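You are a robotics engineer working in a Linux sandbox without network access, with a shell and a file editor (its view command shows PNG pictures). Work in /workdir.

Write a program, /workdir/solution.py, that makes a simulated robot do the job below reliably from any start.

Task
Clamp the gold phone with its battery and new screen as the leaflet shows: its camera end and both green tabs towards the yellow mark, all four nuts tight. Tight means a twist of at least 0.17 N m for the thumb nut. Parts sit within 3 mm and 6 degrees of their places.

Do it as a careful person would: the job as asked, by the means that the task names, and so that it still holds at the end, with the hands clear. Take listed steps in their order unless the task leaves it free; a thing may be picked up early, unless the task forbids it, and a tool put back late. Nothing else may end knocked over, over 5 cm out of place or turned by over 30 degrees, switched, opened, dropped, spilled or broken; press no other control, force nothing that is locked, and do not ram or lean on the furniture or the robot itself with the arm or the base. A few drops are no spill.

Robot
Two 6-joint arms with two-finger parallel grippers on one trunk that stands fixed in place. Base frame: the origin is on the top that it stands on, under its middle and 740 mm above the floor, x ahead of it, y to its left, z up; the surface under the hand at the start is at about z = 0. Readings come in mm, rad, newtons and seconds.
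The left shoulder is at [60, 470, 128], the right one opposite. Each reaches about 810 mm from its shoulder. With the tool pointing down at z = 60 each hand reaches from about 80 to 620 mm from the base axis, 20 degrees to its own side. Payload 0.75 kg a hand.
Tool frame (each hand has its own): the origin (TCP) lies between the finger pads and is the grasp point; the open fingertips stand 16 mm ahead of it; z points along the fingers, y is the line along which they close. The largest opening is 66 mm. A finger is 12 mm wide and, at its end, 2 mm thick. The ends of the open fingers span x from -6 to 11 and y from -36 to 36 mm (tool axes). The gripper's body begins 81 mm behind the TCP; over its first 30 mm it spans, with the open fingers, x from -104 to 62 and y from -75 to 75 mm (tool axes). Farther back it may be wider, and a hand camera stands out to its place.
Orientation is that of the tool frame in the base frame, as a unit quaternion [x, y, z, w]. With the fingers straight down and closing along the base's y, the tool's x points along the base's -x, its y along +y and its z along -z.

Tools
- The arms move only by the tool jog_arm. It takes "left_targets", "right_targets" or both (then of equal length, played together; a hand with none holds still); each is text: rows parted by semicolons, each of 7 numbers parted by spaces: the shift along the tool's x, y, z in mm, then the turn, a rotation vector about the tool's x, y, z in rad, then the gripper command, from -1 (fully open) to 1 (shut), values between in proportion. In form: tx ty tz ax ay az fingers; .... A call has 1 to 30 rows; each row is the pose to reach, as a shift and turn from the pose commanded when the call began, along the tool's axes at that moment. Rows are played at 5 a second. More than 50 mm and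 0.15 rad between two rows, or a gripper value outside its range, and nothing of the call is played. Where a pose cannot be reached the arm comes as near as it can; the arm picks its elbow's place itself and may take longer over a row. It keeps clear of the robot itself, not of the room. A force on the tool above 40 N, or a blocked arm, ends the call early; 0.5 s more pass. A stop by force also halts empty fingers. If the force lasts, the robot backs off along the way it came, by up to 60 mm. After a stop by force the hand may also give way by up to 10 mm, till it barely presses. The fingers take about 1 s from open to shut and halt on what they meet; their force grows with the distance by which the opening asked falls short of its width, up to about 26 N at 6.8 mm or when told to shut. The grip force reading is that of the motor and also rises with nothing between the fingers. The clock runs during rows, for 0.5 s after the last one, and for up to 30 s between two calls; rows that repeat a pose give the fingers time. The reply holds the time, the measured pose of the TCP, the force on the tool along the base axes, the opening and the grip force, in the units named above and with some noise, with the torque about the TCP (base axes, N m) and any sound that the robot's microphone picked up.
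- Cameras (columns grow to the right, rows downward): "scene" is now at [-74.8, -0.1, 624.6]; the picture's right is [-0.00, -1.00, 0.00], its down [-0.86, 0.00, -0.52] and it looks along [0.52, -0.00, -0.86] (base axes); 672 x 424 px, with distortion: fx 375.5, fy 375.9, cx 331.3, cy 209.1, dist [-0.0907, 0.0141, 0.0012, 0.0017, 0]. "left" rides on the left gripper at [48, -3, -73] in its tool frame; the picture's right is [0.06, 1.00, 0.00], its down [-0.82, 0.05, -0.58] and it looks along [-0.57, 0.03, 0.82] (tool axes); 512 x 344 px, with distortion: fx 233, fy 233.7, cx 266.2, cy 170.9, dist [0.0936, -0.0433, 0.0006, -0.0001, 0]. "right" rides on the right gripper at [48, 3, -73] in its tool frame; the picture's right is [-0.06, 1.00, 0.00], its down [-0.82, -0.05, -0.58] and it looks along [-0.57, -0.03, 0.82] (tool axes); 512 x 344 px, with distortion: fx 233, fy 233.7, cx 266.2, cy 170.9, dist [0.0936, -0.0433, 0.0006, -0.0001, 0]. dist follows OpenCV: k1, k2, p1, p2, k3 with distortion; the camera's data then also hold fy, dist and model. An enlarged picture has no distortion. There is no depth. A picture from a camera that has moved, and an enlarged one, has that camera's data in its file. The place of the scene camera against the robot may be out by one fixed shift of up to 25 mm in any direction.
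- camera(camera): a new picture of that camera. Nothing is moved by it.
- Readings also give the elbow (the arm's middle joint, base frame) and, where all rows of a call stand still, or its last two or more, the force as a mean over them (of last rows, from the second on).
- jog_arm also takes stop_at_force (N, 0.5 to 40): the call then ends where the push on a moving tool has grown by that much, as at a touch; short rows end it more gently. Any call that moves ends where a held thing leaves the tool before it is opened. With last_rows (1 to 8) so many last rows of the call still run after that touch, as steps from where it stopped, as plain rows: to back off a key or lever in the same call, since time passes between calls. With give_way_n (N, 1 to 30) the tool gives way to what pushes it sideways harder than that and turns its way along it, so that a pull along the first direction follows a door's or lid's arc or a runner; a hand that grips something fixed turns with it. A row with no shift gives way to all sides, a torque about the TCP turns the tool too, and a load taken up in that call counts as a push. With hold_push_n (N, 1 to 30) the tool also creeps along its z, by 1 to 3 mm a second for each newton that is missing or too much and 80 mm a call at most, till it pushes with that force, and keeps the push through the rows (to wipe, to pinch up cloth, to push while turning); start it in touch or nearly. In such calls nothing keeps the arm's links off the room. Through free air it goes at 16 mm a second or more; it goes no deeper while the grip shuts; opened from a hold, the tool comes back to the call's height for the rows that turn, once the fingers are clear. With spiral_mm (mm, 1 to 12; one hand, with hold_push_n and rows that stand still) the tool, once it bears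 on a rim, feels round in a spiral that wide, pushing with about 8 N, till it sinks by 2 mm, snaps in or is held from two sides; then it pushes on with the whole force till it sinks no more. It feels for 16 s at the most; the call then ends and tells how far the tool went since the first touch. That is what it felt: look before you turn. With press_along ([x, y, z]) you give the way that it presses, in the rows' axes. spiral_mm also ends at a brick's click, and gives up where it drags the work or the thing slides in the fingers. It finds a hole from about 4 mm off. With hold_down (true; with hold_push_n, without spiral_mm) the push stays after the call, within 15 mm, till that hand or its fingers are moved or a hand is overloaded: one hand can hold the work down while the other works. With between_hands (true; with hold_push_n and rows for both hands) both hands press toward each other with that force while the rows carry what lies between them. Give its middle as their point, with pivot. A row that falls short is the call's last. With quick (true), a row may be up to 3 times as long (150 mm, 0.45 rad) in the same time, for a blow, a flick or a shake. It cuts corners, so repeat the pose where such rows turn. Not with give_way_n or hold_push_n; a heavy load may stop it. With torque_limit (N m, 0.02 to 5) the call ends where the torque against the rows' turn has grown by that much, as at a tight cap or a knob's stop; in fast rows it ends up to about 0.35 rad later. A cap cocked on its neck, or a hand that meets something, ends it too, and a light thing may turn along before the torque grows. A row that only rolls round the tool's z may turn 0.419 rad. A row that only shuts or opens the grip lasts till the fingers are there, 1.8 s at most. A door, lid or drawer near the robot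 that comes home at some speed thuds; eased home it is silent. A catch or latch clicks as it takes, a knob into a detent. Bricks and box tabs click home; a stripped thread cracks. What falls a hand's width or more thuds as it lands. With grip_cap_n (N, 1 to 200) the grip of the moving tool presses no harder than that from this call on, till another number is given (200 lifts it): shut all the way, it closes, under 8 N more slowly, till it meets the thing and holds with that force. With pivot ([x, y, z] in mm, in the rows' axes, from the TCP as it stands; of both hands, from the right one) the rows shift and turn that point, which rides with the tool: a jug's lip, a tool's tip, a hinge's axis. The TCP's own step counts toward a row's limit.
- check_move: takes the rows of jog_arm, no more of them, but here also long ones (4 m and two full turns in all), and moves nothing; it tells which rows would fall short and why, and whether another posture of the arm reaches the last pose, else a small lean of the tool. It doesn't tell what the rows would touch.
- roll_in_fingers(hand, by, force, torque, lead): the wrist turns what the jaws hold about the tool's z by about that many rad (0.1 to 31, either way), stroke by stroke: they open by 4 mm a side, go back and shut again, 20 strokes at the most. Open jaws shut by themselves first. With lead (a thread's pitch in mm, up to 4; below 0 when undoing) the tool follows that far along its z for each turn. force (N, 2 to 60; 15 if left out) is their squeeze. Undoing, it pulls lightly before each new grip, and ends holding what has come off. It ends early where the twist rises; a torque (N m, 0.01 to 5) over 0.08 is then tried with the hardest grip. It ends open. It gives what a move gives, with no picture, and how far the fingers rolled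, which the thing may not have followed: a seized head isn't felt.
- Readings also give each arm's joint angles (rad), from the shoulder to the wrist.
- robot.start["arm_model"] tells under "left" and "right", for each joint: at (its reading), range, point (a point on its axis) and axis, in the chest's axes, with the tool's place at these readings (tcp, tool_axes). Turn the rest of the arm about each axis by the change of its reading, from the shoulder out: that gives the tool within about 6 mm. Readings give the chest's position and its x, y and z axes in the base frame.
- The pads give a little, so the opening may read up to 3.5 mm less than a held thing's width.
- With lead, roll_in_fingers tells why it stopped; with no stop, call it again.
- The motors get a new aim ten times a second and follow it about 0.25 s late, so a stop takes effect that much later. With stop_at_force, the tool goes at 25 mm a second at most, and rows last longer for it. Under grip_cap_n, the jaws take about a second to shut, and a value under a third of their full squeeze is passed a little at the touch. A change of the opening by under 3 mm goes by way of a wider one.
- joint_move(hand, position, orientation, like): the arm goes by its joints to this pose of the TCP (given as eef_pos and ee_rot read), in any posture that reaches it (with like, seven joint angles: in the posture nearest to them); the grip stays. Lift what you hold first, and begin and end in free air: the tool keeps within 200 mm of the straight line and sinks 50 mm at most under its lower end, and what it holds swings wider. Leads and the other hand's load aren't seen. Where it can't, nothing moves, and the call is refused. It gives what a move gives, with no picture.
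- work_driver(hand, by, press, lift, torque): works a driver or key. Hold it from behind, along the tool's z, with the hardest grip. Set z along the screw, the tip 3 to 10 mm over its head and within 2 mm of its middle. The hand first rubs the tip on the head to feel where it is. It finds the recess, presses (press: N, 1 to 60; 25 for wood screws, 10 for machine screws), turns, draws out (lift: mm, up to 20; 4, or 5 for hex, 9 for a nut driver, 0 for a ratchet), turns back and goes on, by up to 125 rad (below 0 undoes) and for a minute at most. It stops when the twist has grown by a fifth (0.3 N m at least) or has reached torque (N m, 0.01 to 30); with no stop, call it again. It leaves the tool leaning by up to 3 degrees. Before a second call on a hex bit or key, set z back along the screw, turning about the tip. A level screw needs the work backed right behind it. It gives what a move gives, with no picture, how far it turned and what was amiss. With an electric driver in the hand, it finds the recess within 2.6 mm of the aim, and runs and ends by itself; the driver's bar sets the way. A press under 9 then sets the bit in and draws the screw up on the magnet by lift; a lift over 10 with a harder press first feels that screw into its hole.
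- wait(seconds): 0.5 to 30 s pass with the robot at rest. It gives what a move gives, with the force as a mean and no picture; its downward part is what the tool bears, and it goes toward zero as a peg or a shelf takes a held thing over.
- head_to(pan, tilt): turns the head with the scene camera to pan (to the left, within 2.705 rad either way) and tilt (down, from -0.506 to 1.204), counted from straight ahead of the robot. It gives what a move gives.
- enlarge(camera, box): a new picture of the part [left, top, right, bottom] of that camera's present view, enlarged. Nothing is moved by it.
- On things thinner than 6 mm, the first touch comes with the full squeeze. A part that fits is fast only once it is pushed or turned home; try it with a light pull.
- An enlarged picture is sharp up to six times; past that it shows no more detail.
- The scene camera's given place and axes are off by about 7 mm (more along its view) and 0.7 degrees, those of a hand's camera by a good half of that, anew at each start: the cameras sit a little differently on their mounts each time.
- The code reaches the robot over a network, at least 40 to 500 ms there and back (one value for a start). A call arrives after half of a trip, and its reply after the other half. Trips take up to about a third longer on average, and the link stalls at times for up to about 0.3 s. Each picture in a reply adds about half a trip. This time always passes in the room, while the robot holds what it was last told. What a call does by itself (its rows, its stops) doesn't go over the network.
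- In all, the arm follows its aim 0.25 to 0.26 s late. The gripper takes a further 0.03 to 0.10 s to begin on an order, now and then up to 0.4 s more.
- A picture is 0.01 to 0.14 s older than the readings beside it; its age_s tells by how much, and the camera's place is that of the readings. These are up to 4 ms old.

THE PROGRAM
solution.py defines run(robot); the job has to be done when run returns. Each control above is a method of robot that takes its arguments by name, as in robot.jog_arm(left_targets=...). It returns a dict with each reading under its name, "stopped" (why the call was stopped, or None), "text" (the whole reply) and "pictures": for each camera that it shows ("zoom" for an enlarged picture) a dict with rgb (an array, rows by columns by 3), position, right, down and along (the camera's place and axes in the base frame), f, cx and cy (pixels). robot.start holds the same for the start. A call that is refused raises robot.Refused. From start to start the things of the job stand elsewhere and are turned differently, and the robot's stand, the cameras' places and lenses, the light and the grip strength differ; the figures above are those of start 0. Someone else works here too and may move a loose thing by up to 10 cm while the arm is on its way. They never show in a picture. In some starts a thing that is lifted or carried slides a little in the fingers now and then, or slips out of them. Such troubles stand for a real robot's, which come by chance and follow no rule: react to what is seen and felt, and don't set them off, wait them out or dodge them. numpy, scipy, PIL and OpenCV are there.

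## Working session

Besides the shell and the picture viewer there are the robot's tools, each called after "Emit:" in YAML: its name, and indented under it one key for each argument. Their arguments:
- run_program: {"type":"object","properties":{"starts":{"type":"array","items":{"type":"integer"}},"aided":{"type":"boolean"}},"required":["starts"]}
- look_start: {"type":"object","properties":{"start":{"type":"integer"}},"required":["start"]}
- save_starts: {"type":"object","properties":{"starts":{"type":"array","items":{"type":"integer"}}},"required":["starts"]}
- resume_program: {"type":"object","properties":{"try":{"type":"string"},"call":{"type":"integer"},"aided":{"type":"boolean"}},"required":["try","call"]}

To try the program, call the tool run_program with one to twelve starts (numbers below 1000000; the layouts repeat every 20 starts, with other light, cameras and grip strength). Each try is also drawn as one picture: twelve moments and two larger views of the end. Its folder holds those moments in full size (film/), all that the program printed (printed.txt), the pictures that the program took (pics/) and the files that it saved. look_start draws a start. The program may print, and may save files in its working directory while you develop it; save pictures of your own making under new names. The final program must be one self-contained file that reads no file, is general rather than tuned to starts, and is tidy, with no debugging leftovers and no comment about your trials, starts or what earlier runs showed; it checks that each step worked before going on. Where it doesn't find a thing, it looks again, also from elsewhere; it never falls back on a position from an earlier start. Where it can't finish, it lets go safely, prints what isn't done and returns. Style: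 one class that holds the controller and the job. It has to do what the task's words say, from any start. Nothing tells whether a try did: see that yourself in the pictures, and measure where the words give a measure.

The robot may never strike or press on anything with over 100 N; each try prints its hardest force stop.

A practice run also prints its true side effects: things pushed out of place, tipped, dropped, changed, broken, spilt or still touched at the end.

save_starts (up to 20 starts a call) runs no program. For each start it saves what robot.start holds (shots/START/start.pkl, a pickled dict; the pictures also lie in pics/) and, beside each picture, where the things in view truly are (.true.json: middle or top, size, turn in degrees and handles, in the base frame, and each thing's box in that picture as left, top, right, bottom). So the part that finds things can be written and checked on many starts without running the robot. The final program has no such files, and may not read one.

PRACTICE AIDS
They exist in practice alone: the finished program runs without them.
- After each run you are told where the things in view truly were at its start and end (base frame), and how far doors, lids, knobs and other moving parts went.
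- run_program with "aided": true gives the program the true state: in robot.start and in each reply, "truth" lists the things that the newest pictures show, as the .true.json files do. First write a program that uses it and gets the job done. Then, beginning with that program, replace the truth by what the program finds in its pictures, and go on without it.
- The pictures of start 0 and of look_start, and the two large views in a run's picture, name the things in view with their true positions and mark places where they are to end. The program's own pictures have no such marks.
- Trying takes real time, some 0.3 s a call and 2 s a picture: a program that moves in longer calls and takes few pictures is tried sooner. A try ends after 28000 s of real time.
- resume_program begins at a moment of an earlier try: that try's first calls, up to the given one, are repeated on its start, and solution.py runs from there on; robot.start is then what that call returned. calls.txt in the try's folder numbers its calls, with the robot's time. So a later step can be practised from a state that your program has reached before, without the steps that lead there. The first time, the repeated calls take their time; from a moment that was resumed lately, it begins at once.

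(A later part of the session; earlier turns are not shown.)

```bash
cd /workdir && ls && wc -l src/*.py && cat build.sh sum.sh && cat src/a_core.py src/b_shapes.py
```

```text
build.sh
dev.py
exp_head.py
mont.py
pics
runs
shots
solution.py
src
start0
sub.py
sum.sh
tmp
vis0.py
  163 src/a_core.py
  166 src/b_shapes.py
  144 src/c_parts.py
  255 src/d_pictures.py
  335 src/e_control.py
   20 src/exp1.py
   20 src/exp2.py
   15 src/exp3.py
   11 src/exp4.py
   30 src/exp5.py
   41 src/exp6.py
  107 src/f_survey.py
  103 src/g_plan.py
  253 src/h_job.py
    1 src/keys.py
   65 src/wrap.py
 1729 total
#!/bin/bash
cd /workdir; cat src/[a-h]_*.py > tmp/final.py
if [ $# = 0 ]; then cp tmp/final.py solution.py; else cat tmp/final.py src/wrap.py "$@" > solution.py; fi
python3 -c "compile(open('solution.py').read(),'solution.py','exec')"
#!/bin/bash
# sum.sh run start [from-call] [to-call]
python3 - "$@" <<'P'
import sys,re,glob
d=glob.glob(f'/workdir/runs/{int(sys.argv[1]):03d}_start{sys.argv[2]}')[0]
a=int(sys.argv[3]) if len(sys.argv)>3 else None; b=int(sys.argv[4]) if len(sys.argv)>4 else 1e9
n=0; line=''
for l in open(d+'/dev.txt'):
    m=re.match(r'\[(\d+) (\d+)s [^\]]*\] *(.*)',l); t=m.group(3) if m else l.strip(); n=int(m.group(1)) if m else n
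    t=re.sub(r' +',' ',t).replace('[ ','[').replace(' ]',']').replace('; the commanded pose is now the measured one','')
    if a is not None:
        if a<=n<=b: print(n,t[:170])
        continue
    if t.startswith('PLAN'): print(line); line=f'{n} {m.group(2)}s '+re.sub(r'PLAN (\d+) (\w+ )?(\w+) (l|r)\w+ cost',r'\1 \3 \4',t).replace('tilt ','t').replace('lean ','L').replace('at ','').replace('seat','').replace('.]',']').replace('. ',' ')
    elif t.startswith('sight'): line+=' s'+re.search(r'score 0?(\S+)',t).group(1)
    elif t.startswith('sink'): line+=' v' if 'True' in t else ' X'
    elif t.startswith('STROKE'): line+=' o'
    elif t.startswith('SETBACK'): line+=f' <{n} '+t[11:70]+'>'
    elif t.startswith(('SURVEY','GAVE','TIGHT','END','Trace','REFUSED')): line+=f' {t[:60]}'+(f' {n} {m.group(2)}s' if t=='END' else '')
print(line)
P
"""Assemble the screen clamp round the gold phone, step by step as its leaflet shows.

Lengths are in mm and angles in rad. Poses are 4x4 matrices in the work frame: its origin is on
the table under the middle of the clamp, y points to the yellow mark and z up. Things are located
by fitting their edges to pictures; the same fits on the clamp calibrate the arms.
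"""
from contextlib import suppress
from functools import lru_cache, partial
from itertools import product
from types import SimpleNamespace as Record

import cv2
import numpy as np
from scipy.optimize import least_squares
from scipy.spatial import ConvexHull
from scipy.spatial.transform import Rotation

# ---------------------------------------------------------------- poses

DEG = np.pi / 180
UP = np.array([0.0, 0.0, 1.0])


def rot_x(a):
    c, s = np.cos(a), np.sin(a)
    return np.array([[1, 0, 0], [0, c, -s], [0, s, c]])


def rot_y(a):
    c, s = np.cos(a), np.sin(a)
    return np.array([[c, 0, s], [0, 1, 0], [-s, 0, c]])


def rot_z(a):
    c, s = np.cos(a), np.sin(a)
    return np.array([[c, -s, 0], [s, c, 0], [0, 0, 1]])


def rot(vector):
    return Rotation.from_rotvec(vector).as_matrix()


def rotvec(matrix):
    return Rotation.from_matrix(matrix).as_rotvec()


def pose(place=(0, 0, 0), turn=np.eye(3)):
    result = np.eye(4)
    result[:3, :3], result[:3, 3] = turn, place
    return result


def inverse(T):
    return pose(-T[:3, :3].T @ T[:3, 3], T[:3, :3].T)


def apply(T, points):
    return np.asarray(points, float) @ T[:3, :3].T + T[:3, 3]


def twist(x):
    return pose(x[:3], rot(x[3:]))


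def untwist(T):
    return np.r_[T[:3, 3], rotvec(T[:3, :3])]


def deviation(T, other, axes=np.eye(3)):
    """The shift and turn from one pose to the other, along and about these axes."""
    return np.r_[(other[:3, 3] - T[:3, 3]) @ axes, rotvec(other[:3, :3] @ T[:3, :3].T) @ axes]


def displaced(T, change, axes=np.eye(3)):
    return pose(T[:3, 3] + axes @ change[:3], rot(axes @ change[3:]) @ T[:3, :3])


def raised(T, height):
    return pose((0, 0, height)) @ T


def flattened(T):
    return pose(T[:3, 3] * (1, 1, 0), rot_z(np.arctan2(T[1, 0], T[0, 0])))


def unit(vector):
    return vector / (np.linalg.norm(vector, axis=-1, keepdims=True) + 1e-12)


def angle_between(a, b):
    return np.arccos(np.clip(unit(a) @ unit(b), -1, 1))


def swing(a, b):
    """The smallest rotation that takes direction a to direction b."""
    return rot(unit(np.cross(a, b)) * angle_between(a, b))


def pointing_down(yaw=0.0, lean=0.0):
    """A tool orientation, leaning about the line along which the fingers close."""
    return rot_z(yaw) @ rot_y(lean + np.pi)


def turns(count):
    return [rot_z(2 * np.pi * k / count) for k in range(count)]


# ---------------------------------------------------------------- the arms

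HANDS = ("left", "right")
SIDE = {"left": -1, "right": 1}
SHOULDER = {"left": np.array([60.0, 470.0, 128.0]), "right": np.array([60.0, -470.0, 128.0])}
UPPER_ARM, FOREARM, HAND_LENGTH = np.array([59.55, 0.0, 300.0]), 300.0, 199.8
ELBOW_STRAIGHT = np.arctan2(UPPER_ARM[0], UPPER_ARM[2])
JOINT_LOW = np.array([-2.9, -1.7, ELBOW_STRAIGHT + 0.13, -2.0, 0.25, -2.9])
JOINT_HIGH = np.array([2.9, 1.15, 2.95, 2.0, 2.12, 2.9])
TIP, MAX_GAP = 16.0, 66.0
CAMERA_MOUNT = {"left": pose((47.7, -2.9, -73.0), rot((-0.4905, -0.4615, 1.4596))),
                "right": pose((47.7, 2.8, -73.8), rot((-0.4692, -0.4980, 1.5743)))}


def forward(hand, q):
    """The tool's pose in the base frame at these joint angles."""
    s = SIDE[hand]
    upper = rot_z(s * q[0]) @ rot_y(q[1])
    fore = upper @ rot_y(q[2])
    tool = fore @ rot_z(s * q[3]) @ rot_y(q[4]) @ rot_z(s * q[5])
    return pose(SHOULDER[hand] + upper @ UPPER_ARM + fore[:, 2] * FOREARM + tool[:, 2] * HAND_LENGTH, tool)


def solve_joints(hand, T):
    """Joint angles with the elbow up for a tool pose in the base frame; None if out of reach."""
    s = SIDE[hand]
    wrist = T[:3, 3] - T[:3, 2] * HAND_LENGTH - SHOULDER[hand]
    upper = np.linalg.norm(UPPER_ARM)
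    cosine = (wrist @ wrist - upper ** 2 - FOREARM ** 2) / (2 * upper * FOREARM)
    if abs(cosine) > 1:
        return None
    bend, heading = np.arccos(cosine), np.arctan2(wrist[1], wrist[0])
    shoulder = (np.arctan2(np.hypot(*wrist[:2]), wrist[2]) - ELBOW_STRAIGHT
                - np.arctan2(FOREARM * np.sin(bend), upper + FOREARM * cosine))
    elbow = bend + ELBOW_STRAIGHT
    M = (rot_z(heading) @ rot_y(shoulder + elbow)).T @ T[:3, :3]
    return np.array([s * heading, shoulder, elbow, s * np.arctan2(M[1, 2], M[0, 2]),
                     np.arccos(np.clip(M[2, 2], -1, 1)), s * np.arctan2(M[2, 1], -M[2, 0])])


def within_reach(hand, T, reach=598.0):
    """The pose, drawn level towards the shoulder as far as it takes to reach it."""
    wrist = T[:3, 3] - T[:3, 2] * HAND_LENGTH - SHOULDER[hand]
    excess = np.hypot(*wrist[:2]) - np.sqrt(max(reach ** 2 - wrist[2] ** 2, 0))
    return pose(-max(excess, 0) * unit(wrist * (1, 1, 0))) @ T


def sag_and_play(q):
    """How far each joint sags under the arm's weight, and how far it trails a command that moves."""
    pitch = q[1] + q[2]
    elbow = 3.67 * np.sin(pitch) + 0.8 * (np.sin(pitch) * np.cos(q[4]) + np.cos(pitch) * np.sin(q[4]) * np.cos(q[3]))
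    shoulder = elbow + 6.78 * np.sin(q[1] + ELBOW_STRAIGHT)
    return (np.array([0, 2.55 * shoulder, 2.8 * elbow, 0, 0, 0]) * 1e-3,
            np.array([6, 3 + 1.3 * abs(shoulder), 9.5, 4, 3, 7]) * 1e-3)


# ---------------------------------------------------------------- shapes
# An edge sample is a row: point, tangent, the normals of its two faces (the second one points
# out of the outline) and its polarity (1: brighter inside the outline, -1: darker, 0: either).
# A solid is convex: rows of face normal and offset, negative inside.

def rectangle(a, b, radius=0.0, centre=(0, 0)):
    steps = np.linspace(0, 1, 4) if radius else [0]
    return np.array([(sx * (a - radius) + radius * np.cos((k + t) * np.pi / 2),
                      sy * (b - radius) + radius * np.sin((k + t) * np.pi / 2))
                     for k, (sx, sy) in enumerate(((1, 1), (-1, 1), (-1, -1), (1, -1)))
                     for t in steps]) + centre


def circle(radius, centre=(0, 0), count=24):
    t = np.arange(count) * 2 * np.pi / count
    return radius / np.cos(np.pi / count) * np.c_[np.cos(t), np.sin(t)] + centre


def line(a, b, face, outward, step, polarity=0):
    a, b = np.array(a, float), np.array(b, float)
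    count = max(1, round(np.linalg.norm(b - a) / step))
    return [[*(a + (b - a) * (i + 0.5) / count), *unit(b - a), *face, *outward, polarity]
            for i in range(count)]


def rim(outline, z, up, step=np.inf, polarity=0, flat=False):
    """Edge samples round a level outline: a face's border or, if flat, a pattern on a face."""
    rows = []
    for a, b in zip(outline, np.roll(outline, -1, 0)):
        outward = unit(np.array([b[1] - a[1], a[0] - b[0], 0.0])) * (0.05 if flat else 1)
        rows += line((*a, z), (*b, z), (0, 0, up), outward, step, polarity)
    return rows


def uprights(outline, z0, z1, step):
    rows = []
    for before, corner, after in zip(np.roll(outline, 1, 0), outline, np.roll(outline, -1, 0)):
        faces = [unit(np.array([d[1], -d[0], 0.0])) for d in (corner - before, after - corner)]
        rows += line((*corner, z0), (*corner, z1), *faces, step)
    return rows


def prism(outline, z0, z1):
    return np.array([(*p, z) for p in outline for z in (z0, z1)])


def post(radius, z0, z1, centre=(0, 0)):
    return prism(circle(radius * 0.97, centre, 10), z0, z1)


def block(xs, ys, zs):
    return np.array(list(product(xs, ys, zs)), float)


def wire_frame(corners, step):
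    """Points along the edges of a convex hull."""
    hull = ConvexHull(corners)
    points = [corners]
    for i, k in product(range(len(hull.simplices)), range(3)):
        other = hull.neighbors[i, k]
        if other > i and hull.equations[i, :3] @ hull.equations[other, :3] < 0.999:
            a, b = corners[np.delete(hull.simplices[i], k)]
            points.append(np.linspace(a, b, int(np.linalg.norm(b - a) / step) + 2)[1:-1])
    return np.vstack(points)


def make_shape(lumps, edges=(), tubes=(), spots=(), step=6, **more):
    """lumps: the corners of its convex pieces; tubes: its round walls; spots: marks that tell its
    sides apart, each a point, a plain point on the same face, the face's way up and a colour."""
    points = np.vstack([wire_frame(lump, step) for lump in lumps])
    return Record(solids=[np.unique(ConvexHull(lump).equations.round(5), axis=0) for lump in lumps],
                  points=points, middle=(points.min(0) + points.max(0)) / 2,
                  edges=np.array(edges).reshape(-1, 13), tubes=tubes, spots=spots, **more)


def body(shape, T=np.eye(4)):
    """A shape's room when it stands at this pose."""
    points = apply(T, shape.points)
    normals = [solid[:, :3] @ T[:3, :3].T for solid in shape.solids]
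    return Record(points=points, low=points.min(0), high=points.max(0),
                  solids=[np.c_[n, solid[:, 3] - n @ T[:3, 3]] for n, solid in zip(normals, shape.solids)])


def clearance(moving, others, enough):
    """The least distance between one body and the others, as far as it is less than enough."""
    least = enough
    for other in others:
        if (moving.low < other.high + least).all() and (other.low < moving.high + least).all():
            for a, b in ((moving, other), (other, moving)):
                near = a.points[((a.points > b.low - enough) & (a.points < b.high + enough)).all(1)]
                for solid in b.solids if len(near) else ():
                    least = min(least, (near @ solid[:, :3].T + solid[:, 3]).max(1).min())
    return least


def passage(points, ways, solid, grow=0.0):
    """Where the lines from the points along the ways enter and leave a solid, in lengths of the way."""
    rate = ways @ solid[:, :3].T + 1e-9
    t = (grow - points @ solid[:, :3].T - solid[:, 3]) / rate
    return np.where(rate < 0, t, -np.inf).max(1), np.where(rate > 0, t, np.inf).min(1)


def height_above(points, bodies):
    """How far the points can sink together before one of them meets the table or a body."""
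    least = points[:, 2].min()
    for other in bodies:
        if (points.min(0) < other.high)[:2].all() and (other.low < points.max(0))[:2].all():
            for solid in other.solids:
                enter, leave = passage(points, -UP, solid, -0.5)
                least = min(least, enter[enter < leave].min(initial=np.inf) - 0.5)
    return least


def finger_corner(gap, side, front, outer, height):
    return np.array([8.2 + 0.22 * height if front else -2 - 0.36 * height,
                     side * (gap / 2 + (1.75 + 0.38 * height if outer else 0.2 + 0.1 * height)), TIP - height])


@lru_cache(None)
def fingers(gap):
    lumps, edges = [], []
    for side in (1, -1):
        corner = partial(finger_corner, gap, side)
        lumps.append(np.array([corner(*which) for which in product((0, 1), (0, 1), (0, 68))]))
        root = ((20, 52), (27, 58.5), (29, 65), (22, 97), (-28, 97), (-28, 66), (-22, 52))
        lumps.append(np.array([(x, side * (gap / 2 + y), TIP - h) for x, h in root for y in (4, 2 + 0.39 * h)]))
        edges += line(corner(1, 1, 1), corner(1, 1, 22), (1, 0, 0), (0, side, 0.38), 1, -1)
        edges += line(corner(0, 0, 1), corner(0, 0, 22), (0, -side, 0), (-1, 0, 0.36), 1, -1)
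        edges += line(corner(0, 0, 0), corner(1, 0, 0), (0, -side, 0), UP, 1, -1)
    return make_shape(lumps, edges, step=4)


PALM = make_shape([block((-30, 36), (-75, 75), (-111, -72)), block((-38, 38), (-42, 42), (-230, -111)),
                   block((-106, -38), (-24, 24), (-125, -82)), block((30, 66), (-16, 16), (-100, -61))], step=12)

DARK, GREEN, YELLOW = (-0.58, -0.58, -0.58), (-0.7, 1.0, -0.3), (0.5, 0.5, -1.0)
TABLE_BLUE = (-0.27, 0.21, -0.19)
QUARTERS = ((-1, -1), (1, -1), (1, 1), (-1, 1))
RISER, PLATE_TOP, PIN_TOP, COLLAR_TOP, STUD_TOP = 8.0, 20.0, 31.9, 52.6, 82.7
STUDS = [(52.0 * u, 30.0 * v) for u, v in QUARTERS]


def clamp_shape():
    outline = rectangle(75, 100, 8)
    lumps, tubes = [prism(outline, 8, PLATE_TOP - 0.4)], []
    edges = rim(outline, 18.8, 1, 4, -1) + rim(outline, 9.1, -1, 4, -1)
    edges += rim(rectangle(14.2, 6.2, 0, (0, 89)), PLATE_TOP, 1, 2, 1, True)
    for stud, (u, v) in zip(STUDS, QUARTERS):
        lumps += [post(7, PLATE_TOP, COLLAR_TOP, stud), post(3, COLLAR_TOP, STUD_TOP - 0.5, stud)]
        tubes += [(*stud, 7, PLATE_TOP, COLLAR_TOP), (*stud, 3, COLLAR_TOP, STUD_TOP - 1)]
        edges += rim(circle(7, stud, 14), COLLAR_TOP, 1) + rim(circle(2, stud, 8), STUD_TOP, 1)
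        for pin in ((34.9 * u, 54.4 * v), (21.4 * u, 67.9 * v)):
            lumps.append(post(2.4, PLATE_TOP, PIN_TOP - 0.5, pin))
            edges += rim(circle(1.6, pin, 8), PIN_TOP, 1, polarity=1)
    return make_shape(lumps, edges, tubes, [((0, 89, PLATE_TOP), (0, -89, PLATE_TOP), 1, YELLOW)])


CLAMP = clamp_shape()
BOARD = make_shape([prism(rectangle(144.6, 413.5), 0, 8)], rim(rectangle(144.6, 413.5), 8, 1, 10, 1), step=10)
LEAFLET_SHEET = rectangle(210.4, 150.5, 0, (0, 150.5))
LEAFLET = make_shape([prism(LEAFLET_SHEET, -6, 0)], rim(LEAFLET_SHEET, 0, 1, 8), step=15)
TRUNK = [make_shape([post(62, 0, 20), np.vstack([post(45, 20, 60), post(25, 330, 340, (-50, 0))])], step=20)] + [
    make_shape([post(115, 0, 25, SHOULDER[hand][:2]), post(85, 25, 190, SHOULDER[hand][:2])], step=20)
    for hand in HANDS]
```

```bash
cd /workdir && cat src/c_parts.py
```

```text
# ---------------------------------------------------------------- the parts
# A part's frame has its origin under its middle, with z up as it sits in the clamp.

HALF_TURN, FLIP = rot_z(np.pi), rot_y(np.pi)
EITHER_WAY = [np.eye(3), HALF_TURN, FLIP, FLIP @ HALF_TURN]
PAD = np.array([3.0, 0.0, TIP])
ANY_LEAN = (0, 15, 30, 45, 60, 75, 90, 135)
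BAY = -12.0


def grips(width, middle, extent, tips, leans=ANY_LEAN[:7], turn=np.eye(3), cost=0.0, pad=PAD):
    """Ways to take a part across its y axis (after the turn). The pads meet a face with this middle and
    extent; tips: how far above the face's lower edge the fingertips end, the best first."""
    result = []
    for lean, side, (rank, tip) in product(sorted({*leans, *(-lean for lean in leans)}), (0, np.pi), enumerate(tips)):
        tool = rot_y(lean * DEG) @ pointing_down(side)
        place = middle + tool[:, 2] * (abs(tool[:, 2]) @ extent - tip)
        result.append(Record(pose=pose(turn=turn) @ pose(place, tool) @ pose(-np.array(pad)), width=width,
                             cost=cost + 0.5 * rank))
    return result


def make_kind(lumps, edges, tubes=(), spots=(), spins=(np.eye(3),), stances=(np.eye(3),), twin=HALF_TURN,
              patch=None, riser=0.0, **more):
    """spins: the turns that leave it the same; twin: one that nearly does; stances: the ways it can stand;
    colour: that of a patch of this half size, as colour_features gives it; force: how hard to grip it;
    riser: the height of the block that it is likely to lie on."""
    shape = make_shape(lumps, edges, tubes, spots, stances=stances, riser=riser, **more)
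    shape.twin, *shape.spins = (pose(shape.middle, turn) @ pose(-shape.middle) for turn in (twin, *spins))
    shape.radius = np.linalg.norm(shape.points - shape.middle, axis=1).max()
    shape.patch, shape.round = np.array(patch or np.ptp(shape.points, axis=0)[:2] / 2), len(spins) > 4
    return shape


def corner_stop():
    def outline(leg):
        return np.array([(0.1, 0.1), (24.9, 0.1), (24.9, leg), (leg, leg), (leg, 24.9), (0.1, 24.9)]) - 12.5

    holes = ((6.8, -6.8), (-6.8, 6.8))
    edges = rim(outline(9.15), 28, 1, 1.5) + rim(outline(11), 0, -1, 1.5) + uprights(outline(11), 0, 24.2, 1.5)
    edges += line((12.5, -1.5, 24.2), (-1.5, -1.5, 24.2), (0, 1, 0), (0, 0.85, 0.5), 1.5)
    edges += line((-1.5, 12.5, 24.2), (-1.5, -1.5, 24.2), (1, 0, 0), (0.85, 0, 0.5), 1.5)
    edges += [row for hole in holes for row in rim(circle(2.7, hole, 10), 0, -1, polarity=-1, flat=True)]
    leg = np.vstack([block((-12.5, 12.5), (-12.5, -1.5), (0, 24.2)), block((-12.5, 12.5), (-12.5, -3.5), [28])])
    return make_kind([leg, leg[:, [1, 0, 2]]], edges, spots=[((*hole, 0), (-7, -7, 0), -1, DARK) for hole in holes],
                     stances=[np.eye(3), rot_x(90 * DEG), rot_y(-90 * DEG), FLIP], colour=(0, 0, 0.35), force=20,
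                     twin=rot(unit(np.array([1, 1, 0])) * np.pi),
                     grips=grips(25, (-7, 0, 14), (5.5, 0, 14), (7, 11, 14), ANY_LEAN)
                     + grips(25, (-7, 0, 14), (5.5, 0, 14), (7, 11, 14), ANY_LEAN, rot_z(90 * DEG)))


def slab(half, height, corner, tips, details=(), lumps=(), **more):
    outline = rectangle(half[0] - 0.1, half[1] - 0.25, corner)
    edges = rim(outline, height - 0.5, 1, 3) + rim(outline, 0.5, -1, 3) + list(details)
    more.setdefault("grips", [])
    middle = (0, 0, height / 2)
    more["grips"] += grips(2 * half[0], middle, middle, tips, (0, 15), rot_z(90 * DEG), pad=(0.5, 0, TIP))
    return make_kind([prism(outline, 0, height), *lumps], edges, **more)


def pattern(outline, z, polarity=0):
    return rim(outline, z, 1, 3, polarity, True)


def cross_bar():
    holes = [row for y in (52, -52) for z, up in ((10, 1), (0, -1))
             for row in rim(circle(3.6, (0, y), 12), z, up, flat=True)]
    aside = [grip for x in (-40, -18, 18, 40)
             for grip in grips(20, (x, 0, 5), (0, 0, 5), (2, 4), ANY_LEAN[:4], rot_z(90 * DEG), (x / 28) ** 2)]
    return slab((10, 63), 10, 0, (2, 4), holes, spins=EITHER_WAY,
                stances=[np.eye(3), rot_y(90 * DEG)], grips=aside, colour=(-0.46, 0.52, -0.65), force=20)


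def pressure_plate():
    knob = rim(circle(9), 27.5, 1) + pattern(circle(9), 8, -1)
    by_knob = [grip for turn in turns(12)[:6] for grip in grips(18, (0, 0, 18), (0, 0, 10), (3,), (0, 15), turn)]
    return slab((29, 62), 8, 5.5, (), knob, [post(9, 8, 27.5)], tubes=[(0, 0, 9, 8, 27.5)],
                spins=[np.eye(3), HALF_TURN], grips=by_knob, colour=(0, 0, -1.2), patch=(10, 10), force=200)


def ring():
    edges = rim(circle(8.9, count=36), 9.4, 1) + rim(circle(8.9, count=36), 0.6, -1)
    edges += rim(circle(3.4, count=16), 10, 1, flat=True) + rim(circle(3.4, count=16), 0, -1, flat=True)
    return make_kind([post(9, 0, 10)], edges, [(0, 0, 9, 0, 10)], spins=turns(24) + [turn @ FLIP for turn in turns(24)],
                     stances=[np.eye(3), rot_x(90 * DEG)], colour=(0.47, -0.75, -0.3), force=8,
                     grips=grips(18, (0, 0, 5), (0, 0, 5), (1.5, 3.5)))


def thumb_nut():
    edges = rim(circle(12, count=36), 13.7, 1) + rim(circle(12, count=36), 4.7, -1) + rim(circle(6.7), 0.7, -1)
    edges += rim(circle(3.2, count=16), 13.7, 1, flat=True) + rim(circle(4.1, count=16), 0.7, -1, flat=True)
    return make_kind([post(12, 4.7, 14), post(6.7, 0, 4.7)], edges, [(0, 0, 12, 4.7, 13.7)], spins=turns(24),
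                     stances=[np.eye(3), rot_x(90 * DEG), FLIP], colour=(0.22, -0.85, -0.5), force=20, twin=FLIP,
                     grips=grips(24, (0, 0, 9), (0, 0, 5), (0, 3), ANY_LEAN, pad=(0.5, 0, TIP)))


KINDS = {
    "corner stop": corner_stop(),
    "silicone mat": slab((29, 62), 5, 5.8, (2,), spins=EITHER_WAY, colour=(0.92, -0.2, -0.47), force=8,
                         riser=RISER),
    "gold phone": slab((29, 62), 8, 3, (3.5,), pattern(rectangle(23.5, 37.45, 0, (0, BAY)), 8)
                       + pattern(rectangle(25.9, 15.4, 0, (0, 43.4)), 8, -1), colour=(0.17, -0.35, -0.2),
                       force=20, riser=RISER,
                       spots=[((x, y, 8), (x, -55, 8), 1, GREEN) for x in (-23.5, 23.5) for y in (31, 44)]),
    "battery": slab((22, 36), 5, 2, (2.5,), colour=(-0.28, 0.55, -0.55), force=12, riser=RISER,
                    spots=[((0, 31.5, 5), (0, -33, 5), 1, GREEN)]),
    "new screen": slab((29, 62), 3, 5.8, (-1.5, -0.5, 0.7), pattern(rectangle(24.6, 47, 0, (0, -1.1)), 3, -1),
                       colour=(0, 0, -1.15), patch=(25, 47), force=12, riser=RISER,
                       spots=[((-17.5, 53.5, 3), (17.5, -54, 3), 1, GREEN)]),
    "foam pad": slab((29, 62), 8, 5.8, (1.5, 3), spins=EITHER_WAY, colour=(-0.6, -0.42, -0.29), force=6,
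                     riser=RISER),
    "pressure plate": pressure_plate(),
    "cross bar": cross_bar(),
    "buffer ring": ring(),
    "thumb nut": thumb_nut(),
}


def make_steps():
    """The leaflet's steps: a part, its seat on the clamp, how far above that it must fit in and how far
    above it the fingertips may land on what lies below."""
    steps = [("corner stop", pose((27.8 * u, 60.7 * v, PLATE_TOP), turn), PIN_TOP)
             for (u, v), turn in zip(QUARTERS, turns(4))]
    steps += [("silicone mat", pose((0, 0, 20)), 48), ("gold phone", pose((0, 0, 25)), 48),
              ("battery", pose((0, BAY, 28)), 33), ("new screen", pose((0, 0, 33)), 48),
              ("foam pad", pose((0, 0, 36)), 48), ("pressure plate", pose((0, 0, 44)), 48)]
    steps += [("cross bar", pose((0, y, COLLAR_TOP), rot_z(90 * DEG)), STUD_TOP) for y in (-30, 30)]
    steps += [("buffer ring", pose((*stud, COLLAR_TOP + 10)), STUD_TOP) for stud in STUDS]
    steps += [("thumb nut", pose((*STUDS[k], COLLAR_TOP + 20)), STUD_TOP) for k in (0, 2, 1, 3)]
    drops = {"silicone mat": 4, "battery": 3.2, "new screen": 2, "thumb nut": 6}
    return [Record(kind=kind, seat=seat, entry=top - seat[2, 3], drop=drops.get(kind, 0),
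                   lead_in=6 * (kind == "thumb nut")) for kind, seat, top in steps]


STEPS = make_steps()
TIPS = [np.eye(3)] + [rot(axis * 15 * DEG) for axis in np.vstack([np.eye(3)[:2], -np.eye(3)[:2]])]


def standing(shape, place, turn):
    """The pose of a part, turned this way, that touches the ground with its middle over the place."""
    T = pose(turn=turn) @ pose(-shape.middle)
    return pose(place - UP * apply(T, shape.points)[:, 2].min()) @ T
```

```bash
cd /workdir && cat src/d_pictures.py
```

```text
# ---------------------------------------------------------------- pictures

def make_view(picture, camera, blockers=()):
    """A picture with the pose of its camera and the bodies that may hide things in it."""
    smooth = cv2.GaussianBlur(picture["rgb"].astype(np.float32), (0, 0), 0.7)
    return Record(rgb=smooth, image=np.sqrt(smooth + 8), camera=camera, blockers=list(blockers), slopes={},
                  size=np.array(smooth.shape[1::-1]), centre=np.array([picture["cx"], picture["cy"]]),
                  focal=np.array([picture["f"], picture.get("fy", picture["f"])]),
                  distortion=np.array(picture.get("dist", np.zeros(5)), float))


def stated_pose(picture):
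    axes = np.array([picture["right"], picture["down"], picture["along"]], float).T
    return pose(picture["position"], rot(rotvec(axes)))


def project(view, points):
    """Pixels of points in the work frame; what lies behind the camera goes far outside."""
    local = apply(inverse(view.camera), points)
    depth = np.maximum(local[..., 2], 1.0)
    x, y = local[..., 0] / depth, local[..., 1] / depth
    k1, k2, p1, p2 = view.distortion[:4]
    r2 = np.minimum(x * x + y * y, 2.2)
    gain = 1 + k1 * r2 + k2 * r2 * r2
    pixels = np.stack([x * gain + 2 * p1 * x * y + p2 * (r2 + 2 * x * x),
                       y * gain + p1 * (r2 + 2 * y * y) + 2 * p2 * x * y], -1) * view.focal + view.centre
    return np.where(local[..., 2:] > 10, pixels, -1e4)


def ray_hit(view, pixel, height):
    """Where the ray of a pixel meets a level plane (lens distortion left out)."""
    ray = view.camera[:3, :3] @ np.r_[(pixel - view.centre) / view.focal, 1]
    return view.camera[:3, 3] + ray * (height - view.camera[2, 3]) / ray[2]


def magnification(view, point):
    """Pixels to a millimetre at this point."""
    return view.focal[0] / max(apply(inverse(view.camera), point)[2], 20)


def inside(view, pixels, border=3):
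    return ((pixels > border) & (pixels < view.size - 1 - border)).all(-1)


def sample(image, pixels):
    pixels = pixels.astype(np.float32)
    return cv2.remap(image, pixels[..., 0], pixels[..., 1], cv2.INTER_LINEAR, borderMode=cv2.BORDER_REPLICATE)


def hidden(points, eye, bodies, grow):
    """Which points have one of the bodies, grown by so much, between them and the eye."""
    result = np.zeros(len(points), bool)
    middle = points.sum(0) / max(len(points), 1)
    way, spread = unit(eye - middle), np.linalg.norm(points - middle, axis=1).max(initial=0)
    for other in bodies:
        offset = (other.low + other.high) / 2 - middle
        apart = np.linalg.norm(offset - way * max(offset @ way, 0)) - np.linalg.norm(other.high - other.low) / 2
        for solid in other.solids if apart < spread + 1 else ():
            enter, leave = passage(points, eye - points, solid, grow)
            result |= np.maximum(enter, 0) < np.minimum(leave, 1)
    return result


def in_sight(view, shape, T, points):
    """Which of these points of a shape the view shows."""
    eye, placed = view.camera[:3, 3], apply(T, points)
    own = Record(solids=shape.solids, low=shape.points.min(0), high=shape.points.max(0))
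    return (inside(view, project(view, placed)) & ~hidden(points, apply(inverse(T), eye), [own], -0.5)
            & ~hidden(placed, eye, view.blockers, 0.7))


def visible_edges(view, shape, T):
    """The shape's edge samples that the view shows, with its round walls' outlines added."""
    eye = apply(inverse(T), view.camera[:3, 3])
    edges = shape.edges
    toward = unit(eye - edges[:, :3])
    facing = np.maximum((toward * edges[:, 6:9]).sum(1), (toward * edges[:, 9:12]).sum(1))
    edges = [edges[facing > 0.1]]
    for x, y, radius, z0, z1 in shape.tubes:
        dx, dy = eye[:2] - (x, y)
        for side in (1, -1) if np.hypot(dx, dy) > 1.5 * radius else ():
            normal = rot_z(np.arctan2(dy, dx) + side * np.arccos(radius / np.hypot(dx, dy)))[:, 0]
            foot = radius * normal + (x, y, 0)
            edges.append(line(foot + UP * (z0 + 1), foot + UP * (z1 - 1), normal, normal, 2))
    edges = np.vstack(edges)
    return edges[in_sight(view, shape, T, edges[:, :3])]


def outline_normals(view, edges, T):
    pixels = project(view, apply(T, edges[:, :3]))
    along = unit(project(view, apply(T, edges[:, :3] + 0.3 * edges[:, 3:6])) - pixels)
    outward = project(view, apply(T, edges[:, :3] + 0.3 * edges[:, 9:12])) - pixels
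    normals = np.c_[along[:, 1], -along[:, 0]]
    return pixels, normals * np.where((outward * normals).sum(1) < 0, -1, 1)[:, None]


def edge_strength(change, polarity):
    return np.where(polarity * change.sum(-1) > 0, 0, np.linalg.norm(change, axis=-1))


def match_edges(view, edges, T, reach):
    """For each sample the nearest clear edge within reach pixels: its place, normal and weight."""
    pixels, normals = outline_normals(view, edges, T)
    steps = np.arange(-reach - 1.5, reach + 1.6, 0.5)
    across = pixels[:, None] + steps[None, :, None] * normals[:, None]
    along = (normals[:, ::-1] * (1, -1))[:, None]
    profile = np.mean([sample(view.image, across + k * along) for k in (-1.5, -0.5, 0.5, 1.5)], axis=0)
    strength, steps = edge_strength(profile[:, 2:] - profile[:, :-2], edges[:, 12:]), steps[1:-1]
    middle = strength[:, 1:-1]
    peaks = (middle >= strength[:, 2:]) & (middle > strength[:, :-2])
    merit = peaks * np.minimum(middle, 1.2) * np.exp(-0.75 * (steps[1:-1] / reach) ** 2)
    best, rows = merit.argmax(1) + 1, np.arange(len(edges))
    a, b, c = (strength[rows, best + k] for k in (-1, 0, 1))
    offset = steps[best] + np.clip(0.25 * (a - c) / np.minimum(a - 2 * b + c, -1e-6), -0.5, 0.5)
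    weight = np.clip((b - 0.12) / 0.25, 0, 1) * (merit.max(1) > 0)
    return pixels + offset[:, None] * normals, normals, weight


def spot_evidence(view, shape, T):
    """From 1 if the shape's marks show where this pose has them to -1 if they don't; 0 if unseen."""
    votes = []
    for mark, plain, up, colour in shape.spots:
        points = np.array([mark, plain], float)
        facing = up * unit(apply(inverse(T), view.camera[:3, 3]) - mark)[2] > 0.2
        if facing and in_sight(view, shape, T, points).all():
            patch = apply(T, points[:, None] + block((-1.2, 0, 1.2), (-1.2, 0, 1.2), [0]))
            marked, unmarked = (sample(view.image, project(view, patch)) @ colour).max(1)
            votes.append(np.clip(marked - unmarked - 1, -1, 1))
    return np.mean(votes or 0)


def fit_shape(views, shape, T, reaches, slack, prior=None, axes=np.eye(3)):
    """Refine a pose on the pictures' edges, sought within these reaches (pixels) in turn. slack:
    how far it may lie from the prior, along and about the axes. The score is the share of edges found."""
    prior = T if prior is None else prior
    stiffness = np.diag(1 / np.square(slack))
    for reach in reaches:
        seen = [(view, visible_edges(view, shape, T)) for view in views]
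        seen = [(view, edges) for view, edges in seen if len(edges) >= 12]
        if not seen:
            return Record(pose=T, score=0.0, merit=0.0, count=0.0, information=stiffness)
        matches = [match_edges(view, edges, T, reach) for view, edges in seen]
        targets, normals, weight = (np.concatenate(column) for column in zip(*matches))
        for _ in range(3):
            trials = [T] + [displaced(T, nudge * 1e-3, axes) for nudge in np.eye(6)]
            pixels = np.hstack([project(view, np.array([apply(trial, edges[:, :3]) for trial in trials]))
                                for view, edges in seen])
            miss = ((targets - pixels[0]) * normals).sum(1)
            jacobian = ((pixels[1:] - pixels[0]) * normals).sum(2).T / 1e-3
            trusted = 0.3 * jacobian.T * weight / (1 + (miss / (0.35 * reach)) ** 2) ** 2
            step = np.linalg.solve(trusted @ jacobian + stiffness,
                                   trusted @ miss + stiffness @ deviation(T, prior, axes))
            T = displaced(T, step, axes)
    found = weight * np.exp(-((miss - jacobian @ step) / (0.5 * reaches[-1])) ** 2)
    return Record(pose=T, score=found.mean(), count=found.sum(), information=trusted @ jacobian,
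                  merit=found.mean() + 0.2 * spot_evidence(views[0], shape, T))


def search_shape(view, shape, poses, radius, blur, keep):
    """Slide each trial pose over the picture by up to radius pixels; return the best few."""
    if blur not in view.slopes:
        soft = cv2.GaussianBlur(view.image, (0, 0), blur) * (blur / 8)
        view.slopes[blur] = [cv2.Sobel(soft, -1, *order) for order in ((1, 0), (0, 1))]
    grid = np.linspace(-radius, radius, 2 * int(radius / blur / 1.2) + 3)
    shifts = np.array([shift for shift in product(grid, grid) if np.hypot(*shift) <= radius * 1.1])
    results = []
    for T in poses:
        edges = visible_edges(view, shape, T)
        if len(edges) < 12:
            continue
        edges = edges[np.linspace(0, len(edges) - 1, min(len(edges), 110)).astype(int)]
        pixels, normals = outline_normals(view, edges, T)
        slid = pixels + shifts[:, None]
        change = sum(sample(slope, slid) * normals[:, [k]] for k, slope in enumerate(view.slopes[blur]))
        merit = (np.tanh(edge_strength(change, edges[:, 12]) / 0.9) * inside(view, slid)).mean(1)
        anchor = apply(T, edges[:, :3].mean(0))
        pixel = project(view, anchor)
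        move = ray_hit(view, pixel + shifts[merit.argmax()], anchor[2]) - ray_hit(view, pixel, anchor[2])
        results.append((merit.max(), pose(move) @ T))
    return [T for _, T in sorted(results, key=lambda result: -result[0])[:keep]]


def locate(view, shape, poses, radius, blur, slack, keep=4, axes=np.eye(3)):
    """The best fit that a search from these trial poses leads to."""
    reaches = [reach for reach in (12, 8, 5, 3) if reach <= 3 * blur] + [2, 2]
    best = Record(pose=poses[0], score=0.0, merit=0.0, count=0.0)
    for T in search_shape(view, shape, poses, radius, blur, keep):
        best = max(best, fit_shape([view], shape, T, reaches, slack, axes=axes), key=lambda fit: fit.merit)
    while True:
        again = fit_shape([view], shape, best.pose, reaches[:1] + reaches, slack, axes=axes)
        if again.merit < best.merit + 0.02:
            return best
        best = again


def peaks(response, places, spacing, count):
    """The places of a map's highest values, with the values, at least spacing apart."""
    response, result = response.copy(), []
    for _ in range(count):
        best = np.unravel_index(response.argmax(), response.shape)
        result.append((places[best], response[best]))
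        response[np.linalg.norm(places - places[best], axis=-1) < spacing] = -np.inf
    return result


def colour_features(rgb, grey):
    """Red against green, blue against green and brightness, as logarithms against this grey."""
    red, green, blue = np.moveaxis(np.log((rgb + 10) / (grey + 10)), -1, 0)
    return np.stack([red - green, blue - green, (red + green + blue) / 3], -1)


def likeness(features, colour):
    """From 0 to 1: how much more the pixels look like this colour than like the board, table or clamp."""
    own, *others = (np.square((features - c) / (0.14, 0.16, 0.22)).sum(-1)
                    for c in (colour, (0, 0, 0), TABLE_BLUE, (0, 0.07, -0.56)))
    return (np.exp(-own / 10) * (1 + np.tanh((np.min(others, axis=0) - own) / 2)) / 2).astype(np.float32)


def silhouettes(view, bodies):
    mask = np.zeros(view.rgb.shape[:2], np.uint8)
    for other in bodies:
        pixels = project(view, other.points)
        pixels = pixels[pixels[:, 0] > -1e4]
        if len(pixels):
            cv2.fillConvexPoly(mask, cv2.convexHull(pixels.round().astype(np.int32)), 1)
    return mask


def colour_share(view, grey, shape, T):
    """How much of a part's patch of colour shows within its outline in the picture."""
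    mask = silhouettes(view, [body(shape, T)]) > 0
    share = likeness(colour_features(view.rgb[mask], grey), shape.colour).sum() / max(mask.sum(), 1)
    return share * np.prod(np.ptp(shape.points, axis=0)[:2] / 2 / shape.patch) ** 0.6


def still_there(chart, part):
    in_view = inside(chart.view, project(chart.view, part.pose[:3, 3]))
    return not in_view or colour_share(chart.view, chart.grey, part.shape, part.pose) > 0.1


def best_patch(seen, half, cell):
    """The cell and heading at which a rectangle of this half size takes in most of a map, and its border least."""
    span = np.arange(-(max(half) + 24) // cell, (max(half) + 24) // cell + 1) * cell
    options = []
    for heading in np.arange(0, np.pi, 10 * DEG) if max(half) > 30 else [0]:
        offset = abs(level_grid(span, span, 0) @ rot_z(heading))[..., :2]
        outside, weight = (offset - half).max(-1), 1 - 0.1 * np.square(offset / half).sum(-1)
        response = cv2.filter2D(seen, -1, np.float32(weight * (outside < 2) - 0.5 * ((outside > 4) & (outside < 13))))
        options.append((response.max(), np.unravel_index(response.argmax(), seen.shape), heading))
    return max(options)[1:]


def level_grid(xs, ys, z):
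    return np.stack(np.meshgrid(xs, ys, [z]), -1)[:, :, 0].astype(float)
```

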